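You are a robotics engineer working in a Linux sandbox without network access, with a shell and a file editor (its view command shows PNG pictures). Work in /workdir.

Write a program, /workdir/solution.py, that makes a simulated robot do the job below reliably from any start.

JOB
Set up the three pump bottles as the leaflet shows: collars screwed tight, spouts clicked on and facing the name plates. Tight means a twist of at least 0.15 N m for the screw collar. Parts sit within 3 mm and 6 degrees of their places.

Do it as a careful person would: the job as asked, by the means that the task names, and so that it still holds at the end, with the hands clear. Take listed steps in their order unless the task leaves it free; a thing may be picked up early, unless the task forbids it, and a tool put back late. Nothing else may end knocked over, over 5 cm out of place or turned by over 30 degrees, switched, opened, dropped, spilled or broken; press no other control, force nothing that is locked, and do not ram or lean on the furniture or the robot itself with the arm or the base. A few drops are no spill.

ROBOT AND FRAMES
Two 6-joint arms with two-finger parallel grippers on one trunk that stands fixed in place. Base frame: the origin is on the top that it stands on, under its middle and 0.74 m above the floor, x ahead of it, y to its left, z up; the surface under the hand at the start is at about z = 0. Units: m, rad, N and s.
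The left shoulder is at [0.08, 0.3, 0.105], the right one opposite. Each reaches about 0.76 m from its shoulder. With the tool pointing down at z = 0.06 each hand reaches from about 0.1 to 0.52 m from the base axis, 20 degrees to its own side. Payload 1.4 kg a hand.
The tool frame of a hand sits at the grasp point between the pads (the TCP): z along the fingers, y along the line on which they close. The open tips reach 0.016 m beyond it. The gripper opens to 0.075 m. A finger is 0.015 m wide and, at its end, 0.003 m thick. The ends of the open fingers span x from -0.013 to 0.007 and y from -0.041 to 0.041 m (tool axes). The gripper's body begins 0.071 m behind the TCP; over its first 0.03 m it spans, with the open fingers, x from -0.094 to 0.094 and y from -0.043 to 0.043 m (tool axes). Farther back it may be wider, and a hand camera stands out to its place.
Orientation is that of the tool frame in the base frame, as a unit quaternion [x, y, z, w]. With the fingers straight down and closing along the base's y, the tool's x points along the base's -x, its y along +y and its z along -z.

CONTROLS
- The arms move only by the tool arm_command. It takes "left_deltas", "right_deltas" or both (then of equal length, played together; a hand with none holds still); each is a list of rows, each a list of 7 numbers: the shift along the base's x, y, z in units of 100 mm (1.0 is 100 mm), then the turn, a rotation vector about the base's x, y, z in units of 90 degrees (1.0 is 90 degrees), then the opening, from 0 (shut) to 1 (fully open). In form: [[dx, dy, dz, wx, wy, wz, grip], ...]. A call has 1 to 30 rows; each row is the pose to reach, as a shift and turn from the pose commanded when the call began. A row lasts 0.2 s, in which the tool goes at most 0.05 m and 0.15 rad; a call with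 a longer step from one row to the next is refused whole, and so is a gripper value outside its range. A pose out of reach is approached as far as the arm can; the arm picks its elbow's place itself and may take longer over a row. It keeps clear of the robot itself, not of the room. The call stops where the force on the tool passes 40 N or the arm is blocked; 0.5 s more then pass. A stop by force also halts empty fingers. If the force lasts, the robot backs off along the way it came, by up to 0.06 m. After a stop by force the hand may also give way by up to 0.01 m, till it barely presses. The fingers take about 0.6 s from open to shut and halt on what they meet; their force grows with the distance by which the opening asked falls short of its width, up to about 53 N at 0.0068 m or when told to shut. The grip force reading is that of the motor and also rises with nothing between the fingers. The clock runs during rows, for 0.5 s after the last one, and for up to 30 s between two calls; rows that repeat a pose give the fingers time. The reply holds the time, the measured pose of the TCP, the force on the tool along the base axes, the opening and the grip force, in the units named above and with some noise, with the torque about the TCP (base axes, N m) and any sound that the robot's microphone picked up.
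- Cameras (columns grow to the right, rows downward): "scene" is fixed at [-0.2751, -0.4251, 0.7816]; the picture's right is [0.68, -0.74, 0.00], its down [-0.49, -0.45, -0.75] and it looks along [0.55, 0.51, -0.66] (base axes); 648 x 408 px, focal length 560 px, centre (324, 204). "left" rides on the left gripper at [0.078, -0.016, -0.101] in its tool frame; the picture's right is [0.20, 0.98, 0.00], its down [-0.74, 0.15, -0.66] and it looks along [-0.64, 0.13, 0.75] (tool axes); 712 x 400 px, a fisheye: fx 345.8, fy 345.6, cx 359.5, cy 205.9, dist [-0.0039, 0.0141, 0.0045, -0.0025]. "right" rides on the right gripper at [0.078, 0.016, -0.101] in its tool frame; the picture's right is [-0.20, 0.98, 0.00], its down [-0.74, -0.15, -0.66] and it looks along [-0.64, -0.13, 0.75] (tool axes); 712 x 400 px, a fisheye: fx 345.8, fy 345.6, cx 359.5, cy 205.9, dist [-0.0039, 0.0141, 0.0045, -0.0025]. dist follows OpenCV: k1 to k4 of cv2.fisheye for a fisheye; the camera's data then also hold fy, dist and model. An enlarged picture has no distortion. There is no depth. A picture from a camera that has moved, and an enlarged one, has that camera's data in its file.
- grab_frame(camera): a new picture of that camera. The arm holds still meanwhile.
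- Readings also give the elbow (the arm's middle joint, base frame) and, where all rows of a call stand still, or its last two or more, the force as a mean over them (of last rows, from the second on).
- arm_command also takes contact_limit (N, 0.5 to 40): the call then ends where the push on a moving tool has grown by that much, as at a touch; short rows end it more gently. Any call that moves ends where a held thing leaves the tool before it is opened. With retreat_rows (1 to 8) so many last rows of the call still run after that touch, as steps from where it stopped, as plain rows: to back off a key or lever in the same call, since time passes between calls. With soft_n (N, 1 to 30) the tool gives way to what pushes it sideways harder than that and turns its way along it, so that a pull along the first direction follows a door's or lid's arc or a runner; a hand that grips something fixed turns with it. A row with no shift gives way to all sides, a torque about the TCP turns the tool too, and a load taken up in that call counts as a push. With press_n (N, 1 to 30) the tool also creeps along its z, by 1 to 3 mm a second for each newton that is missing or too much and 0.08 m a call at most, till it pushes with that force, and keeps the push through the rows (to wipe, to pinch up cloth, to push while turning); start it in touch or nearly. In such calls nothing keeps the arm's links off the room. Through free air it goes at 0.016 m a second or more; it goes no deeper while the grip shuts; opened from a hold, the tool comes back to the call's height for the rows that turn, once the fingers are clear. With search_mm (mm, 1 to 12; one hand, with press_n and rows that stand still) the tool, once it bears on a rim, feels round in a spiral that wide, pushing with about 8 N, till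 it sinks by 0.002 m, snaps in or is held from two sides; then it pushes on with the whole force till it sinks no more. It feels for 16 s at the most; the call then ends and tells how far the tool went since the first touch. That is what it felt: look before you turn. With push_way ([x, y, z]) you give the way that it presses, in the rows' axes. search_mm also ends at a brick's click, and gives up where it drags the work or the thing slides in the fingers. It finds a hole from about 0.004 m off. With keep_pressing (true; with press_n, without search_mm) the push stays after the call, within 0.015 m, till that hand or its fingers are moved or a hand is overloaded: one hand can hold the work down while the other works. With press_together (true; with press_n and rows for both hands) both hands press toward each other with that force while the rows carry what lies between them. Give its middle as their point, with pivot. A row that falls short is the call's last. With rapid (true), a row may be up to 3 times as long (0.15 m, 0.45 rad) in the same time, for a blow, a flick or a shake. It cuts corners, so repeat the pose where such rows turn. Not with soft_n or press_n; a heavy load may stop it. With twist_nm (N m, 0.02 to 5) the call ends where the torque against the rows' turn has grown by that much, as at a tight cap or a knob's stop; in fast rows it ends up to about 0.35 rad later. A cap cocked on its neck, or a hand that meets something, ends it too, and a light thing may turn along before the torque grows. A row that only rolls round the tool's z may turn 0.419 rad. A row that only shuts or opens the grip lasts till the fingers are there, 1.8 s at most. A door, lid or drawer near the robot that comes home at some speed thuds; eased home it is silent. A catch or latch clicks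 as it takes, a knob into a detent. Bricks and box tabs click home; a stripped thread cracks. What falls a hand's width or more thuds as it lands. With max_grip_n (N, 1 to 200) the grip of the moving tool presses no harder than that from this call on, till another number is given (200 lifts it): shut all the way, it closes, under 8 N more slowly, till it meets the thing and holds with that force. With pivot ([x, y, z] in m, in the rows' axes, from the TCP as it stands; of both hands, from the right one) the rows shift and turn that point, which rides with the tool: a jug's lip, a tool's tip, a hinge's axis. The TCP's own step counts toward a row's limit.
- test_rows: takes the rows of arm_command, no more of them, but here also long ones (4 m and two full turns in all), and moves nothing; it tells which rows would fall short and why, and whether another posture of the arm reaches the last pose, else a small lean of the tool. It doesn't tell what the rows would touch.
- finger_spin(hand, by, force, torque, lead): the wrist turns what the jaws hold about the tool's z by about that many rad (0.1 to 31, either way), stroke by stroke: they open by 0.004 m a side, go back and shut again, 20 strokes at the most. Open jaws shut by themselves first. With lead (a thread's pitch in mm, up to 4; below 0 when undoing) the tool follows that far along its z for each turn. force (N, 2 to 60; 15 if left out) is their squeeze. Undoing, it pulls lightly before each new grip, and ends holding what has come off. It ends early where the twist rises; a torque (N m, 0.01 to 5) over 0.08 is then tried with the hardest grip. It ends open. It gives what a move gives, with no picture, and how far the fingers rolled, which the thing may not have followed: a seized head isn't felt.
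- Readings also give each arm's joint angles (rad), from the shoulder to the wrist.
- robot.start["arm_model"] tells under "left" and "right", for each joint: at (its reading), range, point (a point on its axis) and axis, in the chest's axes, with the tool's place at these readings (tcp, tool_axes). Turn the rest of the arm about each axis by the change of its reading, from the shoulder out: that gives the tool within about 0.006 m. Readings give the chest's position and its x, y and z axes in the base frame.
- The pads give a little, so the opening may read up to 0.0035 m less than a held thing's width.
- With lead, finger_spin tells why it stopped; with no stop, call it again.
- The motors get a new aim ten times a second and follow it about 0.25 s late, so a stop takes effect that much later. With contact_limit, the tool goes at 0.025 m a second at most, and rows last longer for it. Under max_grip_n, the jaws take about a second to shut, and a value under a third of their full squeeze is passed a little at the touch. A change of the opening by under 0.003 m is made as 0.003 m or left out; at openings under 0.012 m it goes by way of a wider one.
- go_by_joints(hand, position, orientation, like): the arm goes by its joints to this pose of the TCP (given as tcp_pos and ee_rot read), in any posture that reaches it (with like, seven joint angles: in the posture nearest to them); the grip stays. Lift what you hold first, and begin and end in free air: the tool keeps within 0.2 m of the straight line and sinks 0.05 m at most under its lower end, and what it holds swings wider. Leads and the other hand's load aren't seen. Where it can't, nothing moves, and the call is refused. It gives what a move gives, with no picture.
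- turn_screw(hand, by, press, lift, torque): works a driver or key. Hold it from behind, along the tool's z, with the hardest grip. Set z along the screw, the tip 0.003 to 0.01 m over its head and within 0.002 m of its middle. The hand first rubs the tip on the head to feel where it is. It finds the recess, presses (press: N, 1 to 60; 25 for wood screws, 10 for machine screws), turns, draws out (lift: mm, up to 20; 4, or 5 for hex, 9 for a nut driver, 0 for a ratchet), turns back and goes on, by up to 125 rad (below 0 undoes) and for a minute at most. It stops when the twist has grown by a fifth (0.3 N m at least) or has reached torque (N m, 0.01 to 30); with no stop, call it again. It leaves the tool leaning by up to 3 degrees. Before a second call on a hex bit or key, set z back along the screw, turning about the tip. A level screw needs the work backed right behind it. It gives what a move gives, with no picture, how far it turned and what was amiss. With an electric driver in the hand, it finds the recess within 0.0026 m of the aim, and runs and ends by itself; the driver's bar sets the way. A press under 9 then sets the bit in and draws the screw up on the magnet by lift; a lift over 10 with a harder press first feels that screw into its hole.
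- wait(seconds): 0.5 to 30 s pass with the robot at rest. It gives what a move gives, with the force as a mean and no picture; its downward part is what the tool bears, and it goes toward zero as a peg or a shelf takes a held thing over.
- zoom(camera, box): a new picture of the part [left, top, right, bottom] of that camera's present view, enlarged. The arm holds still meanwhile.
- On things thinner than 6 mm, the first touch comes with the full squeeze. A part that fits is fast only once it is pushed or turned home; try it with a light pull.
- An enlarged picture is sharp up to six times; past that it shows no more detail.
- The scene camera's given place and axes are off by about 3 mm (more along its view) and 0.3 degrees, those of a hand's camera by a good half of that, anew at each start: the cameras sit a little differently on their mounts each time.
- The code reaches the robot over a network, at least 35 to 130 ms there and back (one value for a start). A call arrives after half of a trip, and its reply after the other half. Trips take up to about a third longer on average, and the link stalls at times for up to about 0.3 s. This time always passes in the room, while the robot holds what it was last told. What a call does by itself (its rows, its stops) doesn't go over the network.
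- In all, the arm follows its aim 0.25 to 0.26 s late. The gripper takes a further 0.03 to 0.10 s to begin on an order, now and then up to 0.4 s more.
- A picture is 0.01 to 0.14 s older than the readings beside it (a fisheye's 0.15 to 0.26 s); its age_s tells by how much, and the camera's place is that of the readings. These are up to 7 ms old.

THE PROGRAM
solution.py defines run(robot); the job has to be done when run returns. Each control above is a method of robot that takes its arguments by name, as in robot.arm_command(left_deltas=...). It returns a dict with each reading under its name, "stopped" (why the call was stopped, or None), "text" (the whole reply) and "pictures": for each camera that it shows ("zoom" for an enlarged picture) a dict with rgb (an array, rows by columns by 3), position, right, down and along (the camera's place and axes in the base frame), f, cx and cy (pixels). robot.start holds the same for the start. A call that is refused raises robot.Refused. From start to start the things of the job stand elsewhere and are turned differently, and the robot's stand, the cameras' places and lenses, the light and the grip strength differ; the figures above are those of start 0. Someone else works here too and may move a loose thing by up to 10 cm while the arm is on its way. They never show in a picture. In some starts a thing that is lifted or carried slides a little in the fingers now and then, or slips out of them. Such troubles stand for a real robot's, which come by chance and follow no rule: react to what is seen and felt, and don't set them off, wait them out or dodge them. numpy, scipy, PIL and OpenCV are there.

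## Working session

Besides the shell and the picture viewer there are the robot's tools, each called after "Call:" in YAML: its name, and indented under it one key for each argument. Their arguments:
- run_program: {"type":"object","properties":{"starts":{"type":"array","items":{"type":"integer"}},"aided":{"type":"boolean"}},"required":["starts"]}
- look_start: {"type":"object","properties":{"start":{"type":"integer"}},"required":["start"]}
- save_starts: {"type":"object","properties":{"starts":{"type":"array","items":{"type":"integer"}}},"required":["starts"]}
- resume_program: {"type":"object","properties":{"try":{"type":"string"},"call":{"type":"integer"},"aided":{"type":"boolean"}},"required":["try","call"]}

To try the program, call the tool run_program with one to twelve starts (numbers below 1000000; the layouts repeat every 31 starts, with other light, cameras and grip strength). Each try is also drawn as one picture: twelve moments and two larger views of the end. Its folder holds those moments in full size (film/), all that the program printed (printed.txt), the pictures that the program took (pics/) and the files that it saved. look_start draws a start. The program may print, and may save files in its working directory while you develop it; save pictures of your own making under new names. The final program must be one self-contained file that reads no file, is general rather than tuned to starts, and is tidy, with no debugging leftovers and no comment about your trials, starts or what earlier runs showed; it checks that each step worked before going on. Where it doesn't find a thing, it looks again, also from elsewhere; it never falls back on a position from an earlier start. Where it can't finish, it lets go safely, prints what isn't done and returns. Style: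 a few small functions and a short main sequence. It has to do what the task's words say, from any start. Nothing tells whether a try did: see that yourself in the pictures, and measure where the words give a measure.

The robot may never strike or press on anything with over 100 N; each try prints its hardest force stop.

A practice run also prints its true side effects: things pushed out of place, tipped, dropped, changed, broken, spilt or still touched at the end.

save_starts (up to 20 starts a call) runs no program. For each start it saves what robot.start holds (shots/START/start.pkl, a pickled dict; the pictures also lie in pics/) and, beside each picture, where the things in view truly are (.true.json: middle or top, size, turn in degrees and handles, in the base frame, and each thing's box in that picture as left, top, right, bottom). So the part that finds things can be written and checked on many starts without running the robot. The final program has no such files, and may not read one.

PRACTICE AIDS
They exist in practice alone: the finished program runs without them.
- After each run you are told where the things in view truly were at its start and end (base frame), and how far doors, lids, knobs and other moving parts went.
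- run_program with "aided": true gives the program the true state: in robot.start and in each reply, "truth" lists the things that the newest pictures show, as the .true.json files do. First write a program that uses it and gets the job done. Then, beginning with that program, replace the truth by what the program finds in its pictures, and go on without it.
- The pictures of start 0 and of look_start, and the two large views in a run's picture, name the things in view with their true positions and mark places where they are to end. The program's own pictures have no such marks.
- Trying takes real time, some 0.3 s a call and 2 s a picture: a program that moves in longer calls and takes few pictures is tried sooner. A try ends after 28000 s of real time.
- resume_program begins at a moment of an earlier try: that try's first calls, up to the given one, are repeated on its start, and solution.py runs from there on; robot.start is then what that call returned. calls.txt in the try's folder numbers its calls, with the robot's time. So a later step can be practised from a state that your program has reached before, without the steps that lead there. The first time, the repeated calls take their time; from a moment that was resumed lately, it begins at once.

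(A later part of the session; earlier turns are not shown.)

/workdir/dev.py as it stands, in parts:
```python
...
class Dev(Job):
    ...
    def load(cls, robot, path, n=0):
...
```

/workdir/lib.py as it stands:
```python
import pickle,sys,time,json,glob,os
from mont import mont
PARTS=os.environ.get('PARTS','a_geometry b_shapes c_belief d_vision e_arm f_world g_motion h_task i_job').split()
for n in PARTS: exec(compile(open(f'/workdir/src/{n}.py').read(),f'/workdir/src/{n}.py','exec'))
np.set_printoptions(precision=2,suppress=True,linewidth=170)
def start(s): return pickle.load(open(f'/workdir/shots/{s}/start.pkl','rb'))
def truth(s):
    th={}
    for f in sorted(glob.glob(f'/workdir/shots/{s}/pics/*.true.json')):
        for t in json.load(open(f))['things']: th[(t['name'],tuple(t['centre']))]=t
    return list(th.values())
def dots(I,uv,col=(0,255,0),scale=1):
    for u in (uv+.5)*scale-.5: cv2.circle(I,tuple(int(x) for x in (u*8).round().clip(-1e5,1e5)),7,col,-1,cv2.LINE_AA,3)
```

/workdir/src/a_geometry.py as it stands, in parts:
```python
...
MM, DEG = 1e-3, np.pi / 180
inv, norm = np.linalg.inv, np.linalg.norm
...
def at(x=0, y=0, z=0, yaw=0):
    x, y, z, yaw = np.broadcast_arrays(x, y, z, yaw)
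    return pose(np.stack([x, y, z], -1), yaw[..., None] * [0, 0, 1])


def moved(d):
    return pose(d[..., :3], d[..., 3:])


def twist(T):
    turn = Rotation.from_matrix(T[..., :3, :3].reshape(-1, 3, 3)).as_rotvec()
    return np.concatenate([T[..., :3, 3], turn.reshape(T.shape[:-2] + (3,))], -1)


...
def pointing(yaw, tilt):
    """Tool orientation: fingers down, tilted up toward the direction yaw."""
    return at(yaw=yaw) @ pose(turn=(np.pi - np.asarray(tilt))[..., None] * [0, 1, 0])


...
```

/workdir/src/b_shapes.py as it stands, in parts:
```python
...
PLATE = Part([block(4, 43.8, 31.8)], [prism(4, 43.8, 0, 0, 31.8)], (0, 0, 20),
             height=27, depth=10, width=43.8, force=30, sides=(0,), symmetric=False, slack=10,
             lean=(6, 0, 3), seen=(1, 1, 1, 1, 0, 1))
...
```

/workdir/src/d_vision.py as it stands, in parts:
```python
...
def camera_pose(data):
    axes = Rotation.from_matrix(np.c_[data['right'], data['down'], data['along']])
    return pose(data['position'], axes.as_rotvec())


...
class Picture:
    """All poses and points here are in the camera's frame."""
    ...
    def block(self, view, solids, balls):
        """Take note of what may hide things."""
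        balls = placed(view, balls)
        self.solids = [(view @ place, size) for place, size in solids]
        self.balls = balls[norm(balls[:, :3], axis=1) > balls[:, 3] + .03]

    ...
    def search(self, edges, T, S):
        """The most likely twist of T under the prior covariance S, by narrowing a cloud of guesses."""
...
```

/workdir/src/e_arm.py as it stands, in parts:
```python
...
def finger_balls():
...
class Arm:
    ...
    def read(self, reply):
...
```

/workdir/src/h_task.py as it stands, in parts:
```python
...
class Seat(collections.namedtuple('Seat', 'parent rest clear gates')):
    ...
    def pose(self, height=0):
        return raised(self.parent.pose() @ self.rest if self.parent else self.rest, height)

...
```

View /tmp/a193.png

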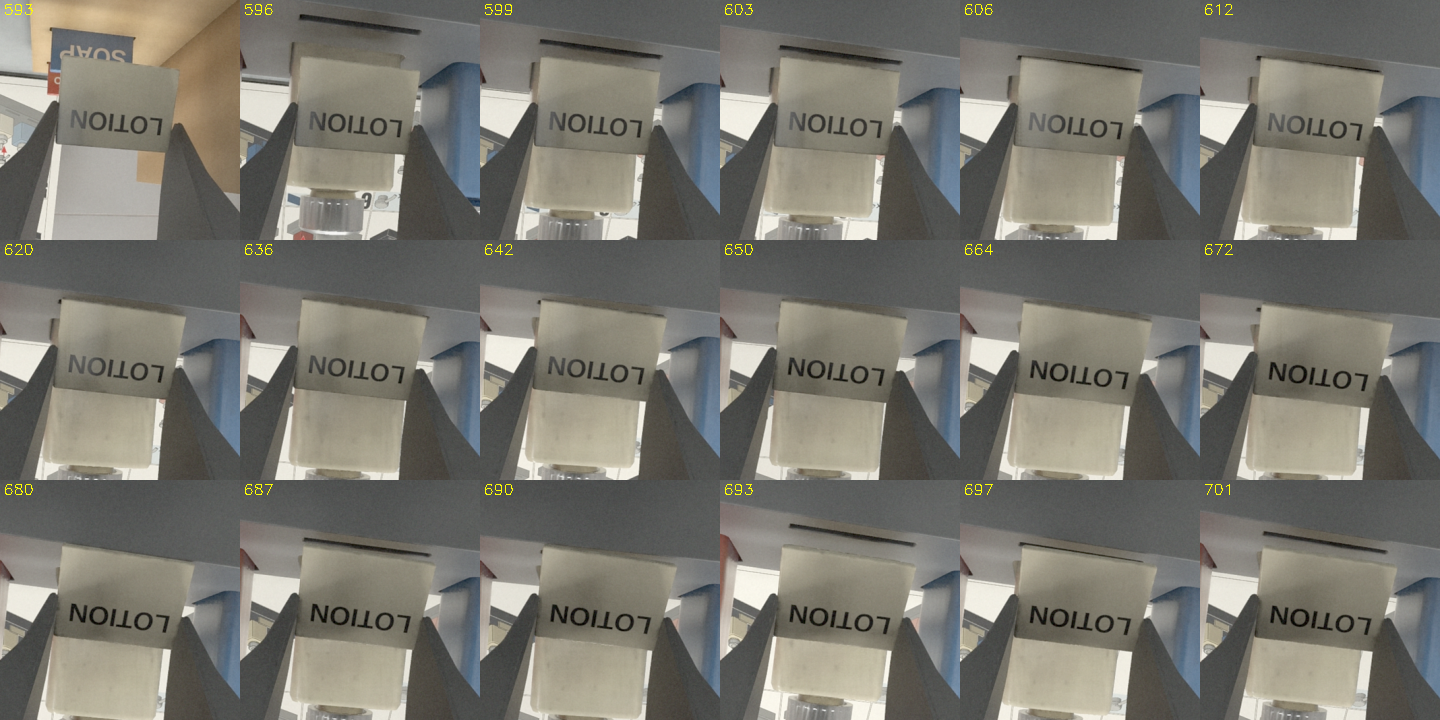

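View /tmp/a199.png

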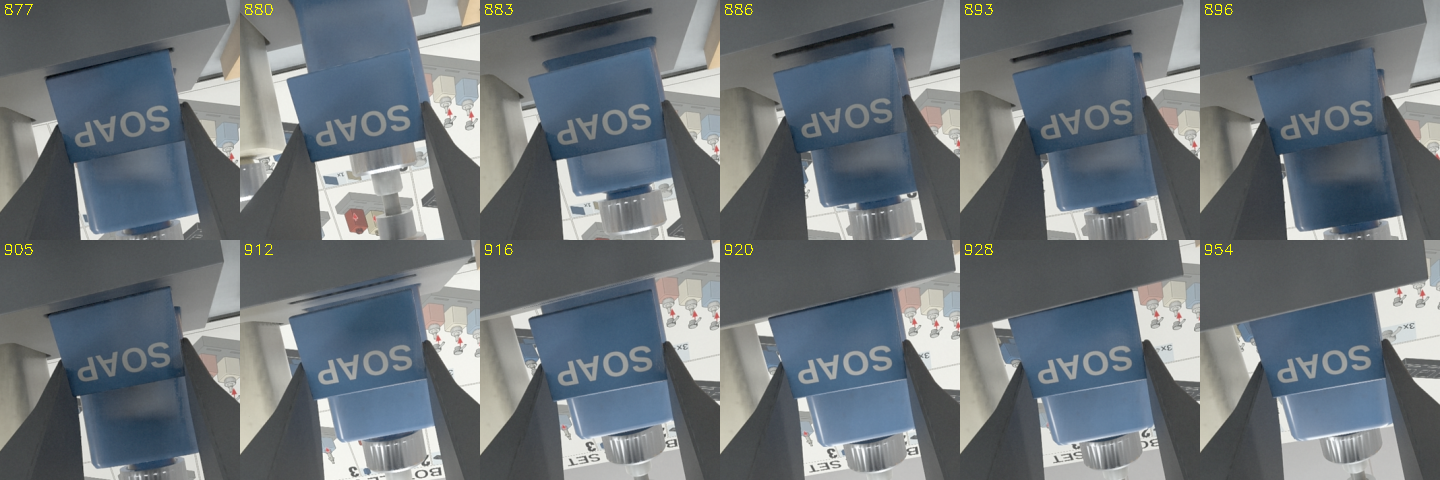

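View /tmp/a197.png

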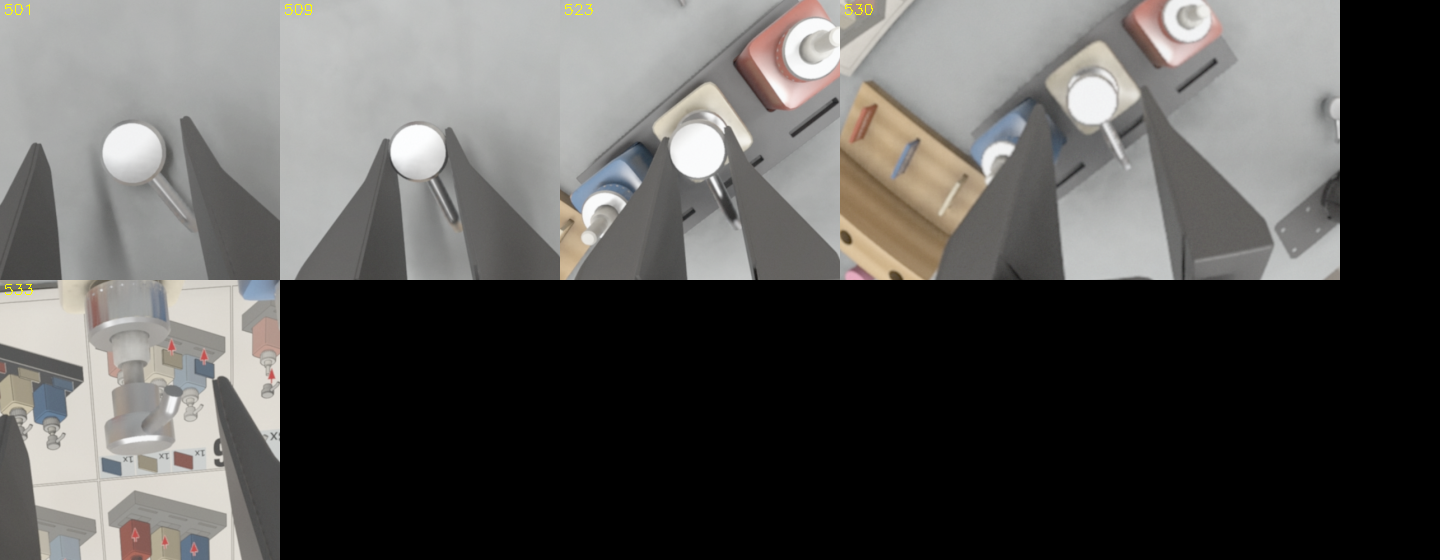

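```bash
cd /workdir && python3 - <<'PY'
import glob, collections
C=collections.Counter(); out=[]
for f in sorted(glob.glob('runs/04[5-9]*/printed.txt')+glob.glob('runs/05[01]*/printed.txt')):
    on=False; L=[]
    for l in open(f):
        if 'PICK' in l: on='name plate' in l; L=[]; pk=l.strip()
        if on and ('lined' in l): L.append(l.rstrip())
        if on and 'entered' in l:
            C[len(L)]+=1
            if len(L)>=5: out.append((f,pk,L+[l.rstrip()]))
            L=[]
print(sorted(C.items()))
for f,pk,L in out[-4:]:
    print(f,pk); print('\n'.join(x[12:150] for x in L))
PY
python3 pl.py 059_start199 200 .25 $(awk '$1>812 && $1<878 && $4=="zoom"{print $1}' runs/059_start199/calls.txt); sed -n 20,130p src/d_vision.py
```

```text
[(1, 113), (2, 9), (4, 1), (8, 1), (15, 1)]
runs/051_start128/printed.txt 708 1458.5 PICK name plate [369. 162.   8.] left tilt 47 cpu 368
  lined [0. 0.] [ 0.5 -0.7  4.6  2.4  0.9  2.5] | TRUE [304.  34.  55.] foot 38 yaw -93 tilt 14 est [310.  29.]
  lined [-0.  0.] [ 0.4 -0.4  4.  -2.3  1.5  0.3] | TRUE [304.  35.  53.] foot 36 yaw -95 tilt 14 est [311.  31.]
  lined [0.7 0. ] [ 0.7 -1.4  5.  -0.1  0.7 -1.7] | TRUE [305.  33.  55.] foot 38 yaw -96 tilt 12 est [312.  28.]
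  lined [-0.8  0.6] [-0.9 -0.3  3.6 -1.1  1.2  0.2] | TRUE [303.  35.  53.] foot 37 yaw -93 tilt 12 est [311.  30.]
  lined [ 0.2 -1.2] [ 1.  -1.6  4.8 -1.   0.3  0.4] | TRUE [305.  34.  54.] foot 38 yaw -92 tilt 11 est [313.  28.]
  lined [0.8 1.1] [ 1.5  0.9  4.8 -0.9  1.4  1.6] | TRUE [305.  36.  55.] foot 38 yaw -91 tilt 12 est [315.  30.]
  lined [-1.5 -0.3] [-1.6 -0.8  3.8 -1.3  0.7 -0. ] | TRUE [302.  34.  53.] foot 37 yaw -93 tilt 12 est [312.  28.]
  lined [ 1.5 -0.9] [ 1.5 -1.7  4.5 -0.2 -0.2  1.8] | TRUE [304.  33.  55.] foot 38 yaw -92 tilt 11 est [315.  27.]
  entered [ 2.9 -0.1 -3.7  0.6 -0.2  1.9] | TRUE [306.  35.  46.] foot 30 yaw -91 tilt 11 est [317.  28.]
runs/051_start139/printed.txt 704 1374.6 PICK name plate [291. -18.  22.] right tilt 52 cpu 312
  lined [-0.  0.] [ 0.8  0.6  4.3 -1.  -0.1  0.3] | TRUE [301. -15.  54.] foot 38 yaw -87 tilt 12 est [300. -17.]
  lined [ 0. -0.] [ 0.8  0.3  3.  -0.3  0.7 -0. ] | TRUE [301. -15.  53.] foot 37 yaw -87 tilt 11 est [300. -17.]
  lined [0.6 0.3] [ 1.   0.8  3.5 -0.7 -0.6 -0.2] | TRUE [301. -14.  53.] foot 37 yaw -87 tilt 12 est [300. -17.]
  lined [-1.   0.2] [-1.2  1.2  3.   0.7  0.3 -0.3] | TRUE [299. -14.  53.] foot 37 yaw -88 tilt 11 est [298. -17.]
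  lined [ 0.7 -1. ] [ 1.1 -0.   5.8 -0.5 -0.6 -0.1] | TRUE [301. -15.  56.] foot 39 yaw -87 tilt 11 est [300. -18.]
  lined [0.2 1.4] [ 0.4  2.3  3.6  0.6 -0.1  0. ] | TRUE [300. -13.  53.] foot 37 yaw -87 tilt 11 est [300. -16.]
  lined [-1.2 -1. ] [-1.  -0.6  3.4  0.2  0.1 -0.5] | TRUE [299. -16.  53.] foot 37 yaw -88 tilt 11 est [298. -18.]
  lined [ 1.7 -0.1] [ 1.8  0.6  3.   0.  -0.2 -0.9] | TRUE [302. -15.  53.] foot 36 yaw -88 tilt 11 est [301. -17.]
  lined [-1.3  1.4] [-0.7  2.1  3.2 -0.9  0.3  1.1] | TRUE [299. -13.  53.] foot 37 yaw -87 tilt 10 est [299. -15.]
  lined [ 0. -2.] [ 0.6 -1.5  3.4 -1.6  0.  -0.3] | TRUE [301. -17.  53.] foot 36 yaw -87 tilt 11 est [300. -19.]
  lined [1.4 1.6] [ 1.7  2.6  2.8 -0.2  0.1  1.4] | TRUE [302. -12.  52.] foot 36 yaw -86 tilt 10 est [301. -15.]
  lined [-2.2 -0.2] [-2.1  0.4  4.8 -0.2  0.2  0.8] | TRUE [298. -15.  54.] foot 38 yaw -87 tilt 10 est [297. -17.]
  lined [ 1.9 -1.4] [ 2.1 -1.   2.1  0.5 -0.   0.7] | TRUE [302. -16.  52.] foot 36 yaw -89 tilt 10 est [301. -19.]
  lined [-0.4  2.4] [ 0.2  2.5  2.8 -0.6  0.1 -0.9] | TRUE [300. -12.  53.] foot 36 yaw -89 tilt 10 est [300. -15.]
  lined [-1.3 -2.1] [-1.6 -1.5  4.1 -0.4  0.5  0.4] | TRUE [299. -17.  54.] foot 38 yaw -87 tilt 9 est [298. -19.]
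  entered [-1.7 -2.2  0.5 -0.5  0.8  0.4] | TRUE [299. -17.  50.] foot 34 yaw -87 tilt 9 est [298. -20.]
        self.data, self.f, self.size = data, data['f'], np.array(data['rgb'].shape[1::-1])
        image = cv2.GaussianBlur(16 * np.sqrt(data['rgb'].astype(np.float32) + 4), (0, 0), 1)
        self.dx, self.dy = (cv2.Sobel(image, -1, i, 1 - i, scale=1 / 8) for i in (1, 0))
        levels = np.log(cv2.blur(data['rgb'], (3, 3)) + np.float32(4))
        self.ratios, self.white = levels[..., [0, 2]] - levels[..., 1:2], 0
        self.maps, self.solids, self.balls = {}, [], np.zeros((0, 4))

    def project(self, points):
        data, scale = self.data, 1 / np.maximum(points[..., 2], 1e-3)
        if 'dist' in data:
            radius = np.hypot(points[..., 0], points[..., 1]) + 1e-12
            angle = np.arctan2(radius, points[..., 2])
            scale = angle * np.polyval([*data['dist'][::-1], 1], angle ** 2) / radius
        return points[..., :2] * scale[..., None] * [self.f, data.get('fy', self.f)] + [data['cx'] - .5, data['cy'] - .5]

    def inside(self, points, margin=5):
        pixels = self.project(points)
        return (points[:, 2] > .3 * norm(points, axis=1)) & (pixels > margin).all(1) & (pixels < self.size - margin).all(1)

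    def block(self, view, solids, balls):
        """Take note of what may hide things."""
        balls = placed(view, balls)
        self.solids = [(view @ place, size) for place, size in solids]
        self.balls = balls[norm(balls[:, :3], axis=1) > balls[:, 3] + .03]

    def clear(self, points):
        along = (points @ self.balls[:, :3].T / (points ** 2).sum(1)[:, None]).clip(0, 1)
        miss = norm(along[..., None] * points[:, None] - self.balls[:, :3], axis=2) - self.balls[:, 3]
        return (miss > MM).all(1) & ~hidden(np.zeros(3), points, self.solids, MM)

    def sees(self, points):
        shown = self.inside(points)
        shown[shown] = self.clear(points[shown])
        return shown

    def visible(self, shape, T, limit=300):
        edges = shape.facing(inv(T)[:3, 3])
        shown = self.sees(apply(T, edges[:, :3]))
        return thinned(edges[shown], limit), shown.mean()

    def tints(self, points):
        """Log ratios of red and blue to green."""
        u, v = self.project(points).round().clip(0, self.size - 1).astype(int).T
        return self.ratios[v, u] - self.white

    def around(self, tint):
        """A copy that has edges only in and around the areas of that tint."""
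        picture, alike = copy.copy(self), abs(np.log((self.ratios - self.white) @ [1, 1j] / complex(*tint) + 1e-6)) < .65
        near = cv2.dilate(cv2.erode(np.uint8(alike), np.ones((7, 7))), np.ones((19, 19)))[..., None]
        picture.dx, picture.dy, picture.maps = self.dx * near, self.dy * near, {}
        return picture

    def outline(self, edges, T):
        """Pixels of the edge points and the edges' normals there."""
        pixels = self.project(apply(T, edges[..., :3]))
        along = unit(self.project(apply(T, edges[..., :3] + 1e-4 * edges[..., 3:6])) - pixels)
        return pixels, along[..., ::-1] * [-1, 1]

    def slopes(self, edges, T):
        """How far each edge point moves along its normal with each part of a twist of T."""
        pixels, normals = self.outline(edges, T)
        shifted = self.project(apply(T @ moved(1e-5 * np.eye(6)), edges[:, :3]))
        return ((shifted - pixels) * normals).sum(2).T / 1e-5

    @staticmethod
    def strength(dx, dy, cos, sin):
        across, along = norm(dx * cos + dy * sin, axis=-1), norm(dy * cos - dx * sin, axis=-1)
        return np.maximum(across - along, 0)

    def edge_maps(self, blur):
        """For eight directions, how much nearer than usual each pixel is to an edge of that direction."""
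        if not self.maps:
            self.maps[0] = []
            for cos, sin in np.float32(FACES[:8, :2]):
                m = self.strength(self.dx, self.dy, cos, sin)
                ahead, behind = (cv2.warpAffine(m, np.array([[1, 0, k * cos], [0, 1, k * sin]]), m.shape[::-1]) for k in (1, -1))
                self.maps[0].append((m > ahead) * (m >= behind) * m ** 2 / (m ** 2 + 4))
        if blur not in self.maps:
            near = [cv2.GaussianBlur(m, (0, 0), blur) for m in self.maps[0]]
            self.maps[blur] = np.minimum(np.array([m - cv2.blur(m, (10 * blur + 1,) * 2) for m in near]) * 2.5 * blur, .6)
        return self.maps[blur]

    def lookup(self, edges, T):
        pixels, normals = self.outline(edges, T)
        u, v = np.moveaxis(pixels.round().astype(int), -1, 0)
        return np.round(np.arctan2(normals[..., 1], normals[..., 0]) * 8 / np.pi).astype(int) % 8, v, u

    def agreement(self, maps, way, v, u):
        v_in, u_in = v.clip(0, self.size[1] - 1), u.clip(0, self.size[0] - 1)
        return (maps[way, v_in, u_in] * (v == v_in) * (u == u_in)).mean(-1)

    def match(self, edges, T, sigma):
        """Offset along each normal to the best edge nearby, and its weight."""
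        pixels, normals = self.outline(edges, T)
        steps = np.arange(-3 * sigma - 1, 3 * sigma + 1.1, .5)
        lines = [np.float32(pixels[:, None] + steps[:, None] * normals[:, None] + side * normals[:, None, ::-1] * [1, -1])
                 for side in (-1.5, 0, 1.5)]
        dx, dy = (sum(cv2.remap(g, line, None, cv2.INTER_LINEAR) for line in lines) / 3 for g in (self.dx, self.dy))
        profile = self.strength(dx, dy, normals[:, :1, None], normals[:, 1:, None])
        left, mid, right = profile[:, :-2], profile[:, 1:-1], profile[:, 2:]
        weight = (mid > left) * (mid >= right) * (mid > 1) * mid / (mid + 3) * np.exp(-.5 * (steps[1:-1] / sigma) ** 2)
        offset = steps[1:-1] + .25 * (left - right) / np.minimum(left - 2 * mid + right, -1e-6) * (weight > 0)
        best = np.arange(len(edges)), weight.argmax(1)
        return offset[best], weight[best]

    def search(self, edges, T, S):
        """The most likely twist of T under the prior covariance S, by narrowing a cloud of guesses."""
        rng, G = np.random.default_rng(0), self.slopes(edges, T)
        root = np.linalg.cholesky(S + 1e-12 * np.eye(6))
        cloud = best = rng.standard_normal((3000, 6)) * 1.3
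        for _ in range(6):
```

View /tmp/a.png

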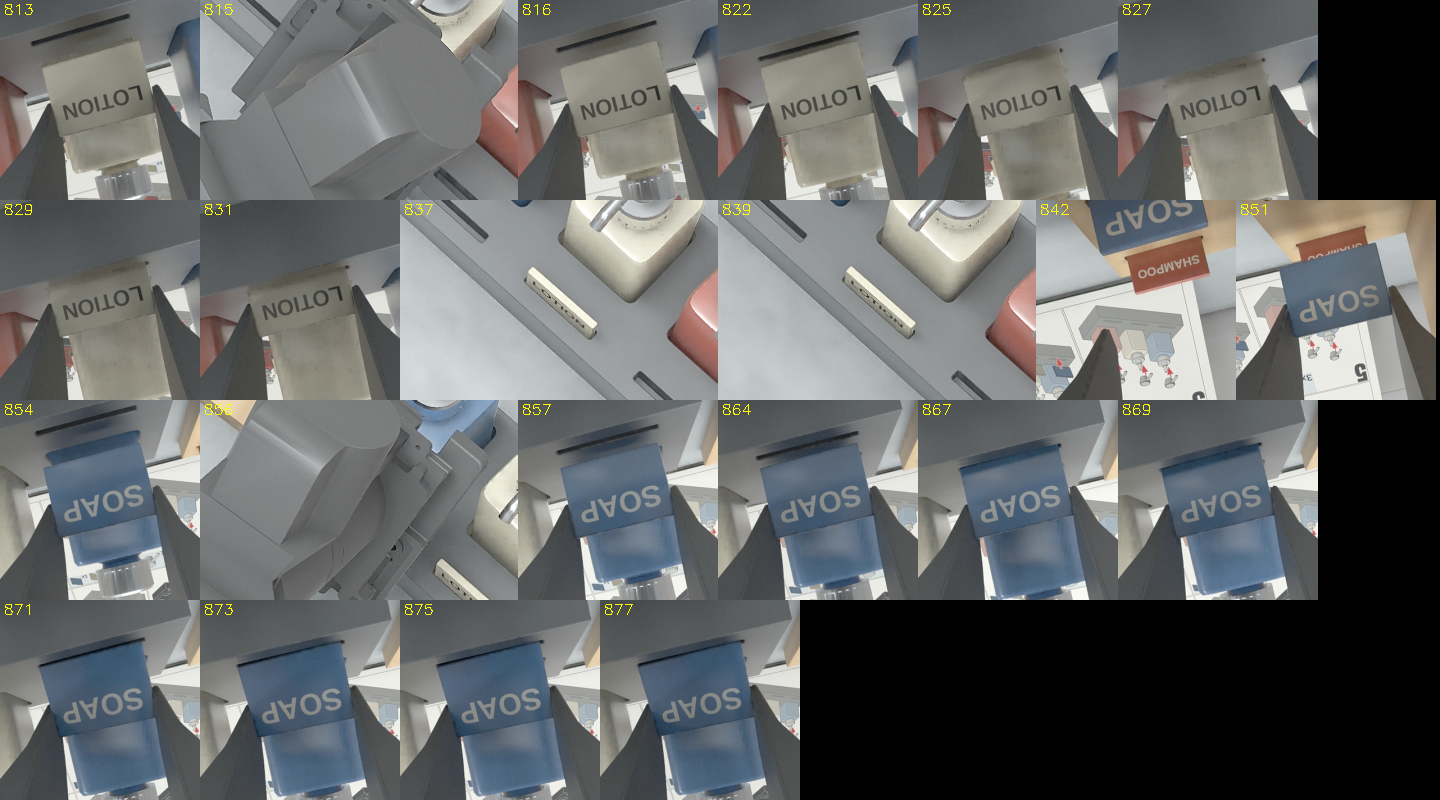

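```bash
cd /workdir && ls runs/051_start128 | grep -v jpg; sed -n 130,184p src/d_vision.py; sed -n 1,19p src/d_vision.py
cat > s32.py <<'PY'
from lib import *
import re
for run in sys.argv[1:]:
    d = 'runs/' + run
    obj = pickle.load(open(d + '/log.pkl', 'rb')); log = obj if isinstance(obj, list) else obj[-1]
    pics = [f for f in sorted(glob.glob(d + '/pics/*.png'), key=lambda f: int(os.path.basename(f).split('_')[0])) if not os.path.basename(f).startswith('000')]
    calls = [e for e in log if e[1] in ('zoom', 'grab_frame')]
    m = {e[0]: (e, f) for e, f in zip(calls[::-1], pics[::-1])}
    lines = open(d + '/printed.txt').read().split('\n')
    for i, l in enumerate(lines):
        if 'PICK name plate' not in l: continue
        n0 = int(l.split()[0]); hand = 'left' if 'left' in l else 'right'; tilt = int(re.search(r'tilt (\d+)', l)[1])
        li = next((x for x in lines[i:] if 'lined' in x), None)
        if not li: continue
        nc = int(next(x for x in lines[i:] if 'clasp' in x).split()[0]); n1 = int(li.split()[0])
        def rp(n):
            r = [e[3] for e in log if e[0] <= n and hand + '_tcp_pos' in e[3]][-1]
            return pose(r[hand + '_tcp_pos'], Rotation.from_quat(r[hand + '_ee_rot']).as_rotvec())
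        out = []
        for n in range(nc, n1 + 1):
            if n not in m or m[n][0][1] != 'zoom' or m[n][0][2]['camera'] != hand: continue
            f = m[n][1]; data = json.load(open(f[:-3] + 'json')); data['rgb'] = cv2.imread(f)[..., ::-1].copy()
            p = Picture(data); view = inv(camera_pose(data)) @ rp(n)
            g = PLATE.centre @ pointing(0, tilt * DEG) @ at(z=-.01)
            fb = finger_balls(); p.block(view, [], np.vstack([(fb + [0, .0215, 0, 0]) * [1, s, 1, 1] for s in (1, -1)]))
            T = view @ inv(g); sig = np.array([2 * MM, .7 * MM, 2 * MM, 4 * DEG, 8 * DEG, 3 * DEG])
            sp = twist(PLATE.centre @ moved(1e-3 * np.diag(sig)) @ inv(PLATE.centre)) / 1e-3
            fit = p.fit(partial(p.visible, PLATE), T, sp.T @ sp)
            if fit: out.append(f'{fit.twist[4] / DEG:5.1f}±{np.sqrt(inv(fit.H + inv(sp.T @ sp))[4, 4]) / DEG:.1f}({fit.agreement * 100:.0f})')
        print(run[-3:], n0, hand[0], tilt, re.search(r'yaw.*tilt \d+', li)[0], '|', ' '.join(out), flush=True)
PY
timeout 200 python3 s32.py 051_start128 051_start139 $(ls runs | grep ^051 | head -3) > /tmp/o1 2>&1 & timeout 200 python3 s32.py $(ls runs | grep ^051 | tail -4) $(ls runs | grep ^050 | tail -2) > /tmp/o2 2>&1; wait; cat /tmp/o1 /tmp/o2
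```

```text
calls.txt
ck_125.pkl
ck_156.pkl
ck_185.pkl
ck_216.pkl
ck_246.pkl
ck_317.pkl
ck_349.pkl
ck_42.pkl
ck_421.pkl
ck_452.pkl
ck_525.pkl
ck_559.pkl
ck_591.pkl
ck_637.pkl
ck_66.pkl
ck_708.pkl
ck_834.pkl
ck_880.pkl
ck_90.pkl
film
film.png
log.pkl
pics
printed.txt
solution.py
        for _ in range(6):
            spread = np.sqrt(np.mean((G @ root @ np.cov(cloud.T) * (G @ root)).sum(1)))
            if spread < 1.5:
                break
            maps = self.edge_maps(2 ** int(np.clip(np.log2(spread / 3), 0, 3)))
            merit = 60 * self.agreement(maps, *self.lookup(edges, T @ moved(cloud @ root.T))) - .5 * (cloud ** 2).sum(1)
            best = cloud[np.argsort(-merit)[:25]]
            cloud = np.repeat(best, 40, 0) + rng.multivariate_normal(np.zeros(6), .4 * np.cov(best.T), 1000)
        return root @ best[:5].mean(0) * (len(best) == 25)

    def fit(self, visible, T, S):
        """Fit edges near T, whose twist has the covariance S.  None if they are out of sight."""
        edges, _ = visible(T)
        if len(edges) < 12:
            return None
        d = self.search(thinned(edges, 100), T, S)
        fine = max(1, .3 * MM * self.f / np.median(norm(apply(T, edges[:, :3]), axis=1)))
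        for sigma in np.r_[2, 1.5, np.ones(10)] * fine:
            place = T @ moved(d)
            edges, shown = visible(place)
            if len(edges) < 12:
                return None
            (offset, weight), G = self.match(edges, place, sigma), self.slopes(edges, place)
            trust = weight * min(.5, 25 / len(edges)) / (.6 * fine) ** 2
            H, b = G.T * trust @ G, G.T * trust @ (offset + G @ d)
            d, last = S @ np.linalg.solve(np.eye(6) + H @ S, b), d
            if sigma == fine and (d - last) @ H @ (d - last) < .05:
                break
        return Fit(H, b, d, np.mean(weight > .25), shown)

    def scan(self, shape, view, region):
        """Poses on the table inside the region (low and high corner) where the shape may be, best first."""
        step, found, height = shape.step, [], inv(view)[2, 3]
        n = int(np.clip(.04 * height / step, 4, 14))
        tile = lattice([[-n, -n], [n, n]], 1) * step
        for x, y, _ in lattice(region + n * step, 2 * n * step):
            middle = np.array([[x, y, shape.middle[2]]])
            spots = apply(view, middle + tile)
            keep = (self.inside if shape is LEAFLET else self.sees)(spots) & (norm(spots, axis=1) < 2 * height + .05)
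            if not keep.any():
                continue
            du, dv = (self.project(spots[keep]) - self.project(apply(view, middle))).round().astype(int).T[..., None, None]
            maps = self.edge_maps(2 ** int(np.clip(np.log2(step * self.f / norm(spots[0])), shape.radius > .06, 3 - shape.upright)))
            for rests in np.array_split(at(x, y) @ shape.rests, len(shape.rests) // 72 + 1):
                edges = np.array([shape.outline(eye) for eye in inv(view @ rests)[:, :3, 3]])
                way, v, u = self.lookup(edges, view @ rests)
                scores = self.agreement(maps, way, v + dv, u + du)
                found += zip(scores.max(0), pose(tile[keep][scores.argmax(0)]) @ rests)
        best = []
        for score, T in sorted(found, key=lambda f: -f[0]):
            if len(best) < 10 and score > .05 and all(norm(T[:3, 3] - other[:3, 3]) > .02 for other in best):
                best.append(T)
        return best


# ---------------------------------------------------------------- fitting shapes to pictures

# Information matrix and vector, the twist found, the share of edges that agree, and the share in view.
Fit = collections.namedtuple('Fit', 'H b twist agreement shown')


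def camera_pose(data):
    axes = Rotation.from_matrix(np.c_[data['right'], data['down'], data['along']])
    return pose(data['position'], axes.as_rotvec())


def thinned(rows, limit):
    return rows[np.linspace(0, len(rows) - 1, min(limit, len(rows))).astype(int)]


class Picture:
    """All poses and points here are in the camera's frame."""

    def __init__(self, data):
128 637 l 47 yaw -91 tilt 1 |   3.7±1.4(97)   3.3±1.4(98)   3.6±1.6(82)   3.7±1.5(97)
128 676 r 47 yaw -89 tilt 1 |   5.8±1.7(67)   5.4±1.6(71)   4.7±1.4(90)   5.2±1.6(71)   3.7±1.4(90)
128 708 l 47 yaw -93 tilt 14 |   9.4±3.3(100)   5.1±2.9(98)   4.7±1.6(95)   5.0±2.6(98)   7.3±3.4(98)
128 834 l 47 yaw -88 tilt 2 |   3.1±1.4(100)   3.1±1.4(98)   2.8±1.5(97)   3.7±1.6(80)   3.0±1.5(98)
139 612 l 47 yaw -90 tilt 2 |   3.7±1.3(93)   3.5±1.3(97)   4.1±1.3(93)   4.1±1.3(95)
139 640 l 47 yaw -89 tilt 1 |   3.1±1.2(100)   2.6±1.2(97)   2.5±1.3(95)   2.2±1.3(95)
139 668 l 47 yaw -92 tilt 4 |   2.9±1.3(100)   3.1±1.4(98)   3.1±1.3(92)  -7.9±1.3(88)
139 704 r 52 yaw -87 tilt 12 | -14.0±0.9(97) -13.6±0.9(93) -14.1±0.8(98)  -3.9±1.5(96)
127 561 r 47 yaw -91 tilt 1 |   5.1±1.3(92)   5.3±1.3(95)   4.2±1.3(95)   4.7±1.4(93)
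127 592 r 47 yaw -89 tilt 5 |   3.1±1.4(100)   1.4±1.5(96)   5.4±1.6(85)   5.0±1.5(98)
127 671 r 47 yaw -92 tilt 2 |   5.8±1.8(100)   5.1±1.4(97)   5.0±1.3(98)   5.1±1.4(97)   5.0±1.3(97)
127 680 r 47 yaw -92 tilt 2 |   5.8±1.8(100)   5.1±1.4(97)   5.0±1.3(98)   5.1±1.4(97)   5.0±1.3(97)
128 637 l 47 yaw -91 tilt 1 |   3.7±1.4(97)   3.3±1.4(98)   3.6±1.6(82)   3.7±1.5(97)
128 676 r 47 yaw -89 tilt 1 |   5.8±1.7(67)   5.4±1.6(71)   4.7±1.4(90)   5.2±1.6(71)   3.7±1.4(90)
128 708 l 47 yaw -93 tilt 14 |   9.4±3.3(100)   5.1±2.9(98)   4.7±1.6(95)   5.0±2.6(98)   7.3±3.4(98)
128 834 l 47 yaw -88 tilt 2 |   3.1±1.4(100)   3.1±1.4(98)   2.8±1.5(97)   3.7±1.6(80)   3.0±1.5(98)
131 673 r 47 yaw -90 tilt 1 |   6.1±1.4(93)   5.9±1.4(98)   6.3±1.5(95)   6.5±1.5(95)
131 707 l 47 yaw -90 tilt 1 |   3.9±1.3(100)   3.8±1.4(98)   3.7±1.4(98)   4.0±1.4(95)
131 735 l 47 yaw -89 tilt 0 |   3.9±1.4(100)   4.0±1.4(96)   3.8±1.4(100)   3.5±1.4(98)
138 551 l 47 yaw -90 tilt 1 |   4.5±1.3(100)   4.5±1.4(97)   4.5±1.4(98)   4.3±1.4(97)   4.3±1.4(98)
138 587 l 47 yaw -90 tilt 4 |   3.7±1.3(100)   3.7±1.4(93)   3.7±1.4(97)
138 618 r 47 yaw -90 tilt 5 |   4.0±1.5(100)   2.4±1.5(100)   3.6±1.5(98)   3.3±1.5(98)
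138 649 l 47 yaw -89 tilt 1 |   4.6±1.3(98)   4.2±1.3(98)   5.1±1.4(93)   5.1±1.5(97)   5.0±1.5(95)
139 612 l 47 yaw -90 tilt 2 |   3.7±1.3(93)   3.5±1.3(97)   4.1±1.3(93)   4.1±1.3(95)
139 640 l 47 yaw -89 tilt 1 |   3.1±1.2(100)   2.6±1.2(97)   2.5±1.3(95)   2.2±1.3(95)
139 668 l 47 yaw -92 tilt 4 |   2.9±1.3(100)   3.1±1.4(98)   3.1±1.3(92)  -7.9±1.3(88)
139 704 r 52 yaw -87 tilt 12 | -14.0±0.9(97) -13.6±0.9(93) -14.1±0.8(98)  -3.9±1.5(96)
140 665 l 47 yaw -91 tilt 1 |   3.2±1.5(95)   3.2±1.5(98)   3.6±1.5(98)   3.6±1.5(98)   3.4±1.4(96)
140 701 l 47 yaw -89 tilt 1 |   3.4±1.4(97)   3.1±1.4(96)   3.2±1.5(97)   3.0±1.5(98)
140 731 l 47 yaw -90 tilt 4 |   3.9±1.4(99)   3.6±1.4(98)   2.2±1.5(100)   3.8±1.5(99)
140 762 r 47 yaw -90 tilt 1 |   4.8±1.3(98)  -5.2±1.0(97)   4.7±1.4(100)   4.7±1.4(100)
143 584 l 47 yaw -91 tilt 2 |   4.9±1.4(93)   5.0±1.4(95)   5.3±1.4(97)   5.3±1.4(95)
143 618 l 47 yaw -89 tilt 1 |   4.5±1.3(98)  -2.8±1.1(93)  -3.1±1.1(92)   4.8±1.5(98)
143 649 l 47 yaw -89 tilt 1 |   4.8±1.3(100)   5.2±1.4(93)   4.2±1.4(97)   5.2±1.4(95)  -5.6±1.2(88)
t98 658 r 47 yaw -88 tilt 1 |   4.0±1.3(89)   4.2±1.4(93)   4.2±1.4(91)   4.1±1.4(91)
t98 705 l 47 yaw -89 tilt 0 |   3.0±1.4(100)   2.5±1.4(95)  -5.1±1.1(96)  -4.1±1.2(89)   1.7±1.5(100)
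t98 751 r 47 yaw -90 tilt 1 |   4.3±1.3(100)   3.0±1.4(93)   2.8±1.3(100)   4.4±1.4(96)   2.5±1.3(100)
t99 561 l 47 yaw -90 tilt 1 |   3.3±1.4(100)   2.7±1.4(100)   1.8±1.4(98)   3.1±1.4(100)   3.1±1.5(95)
t99 607 l 47 yaw -89 tilt 1 |   3.1±1.4(95)   3.3±1.4(98)   2.8±1.4(100)
t99 637 l 10 yaw -97 tilt 0 |  -7.0±0.4(75)   6.6±0.7(82)   8.5±0.7(87)   6.8±0.8(84)
t99 661 l 47 yaw -90 tilt 0 |   3.6±1.4(97)   3.2±1.4(93)   2.9±1.4(96)   2.9±1.4(95)
```

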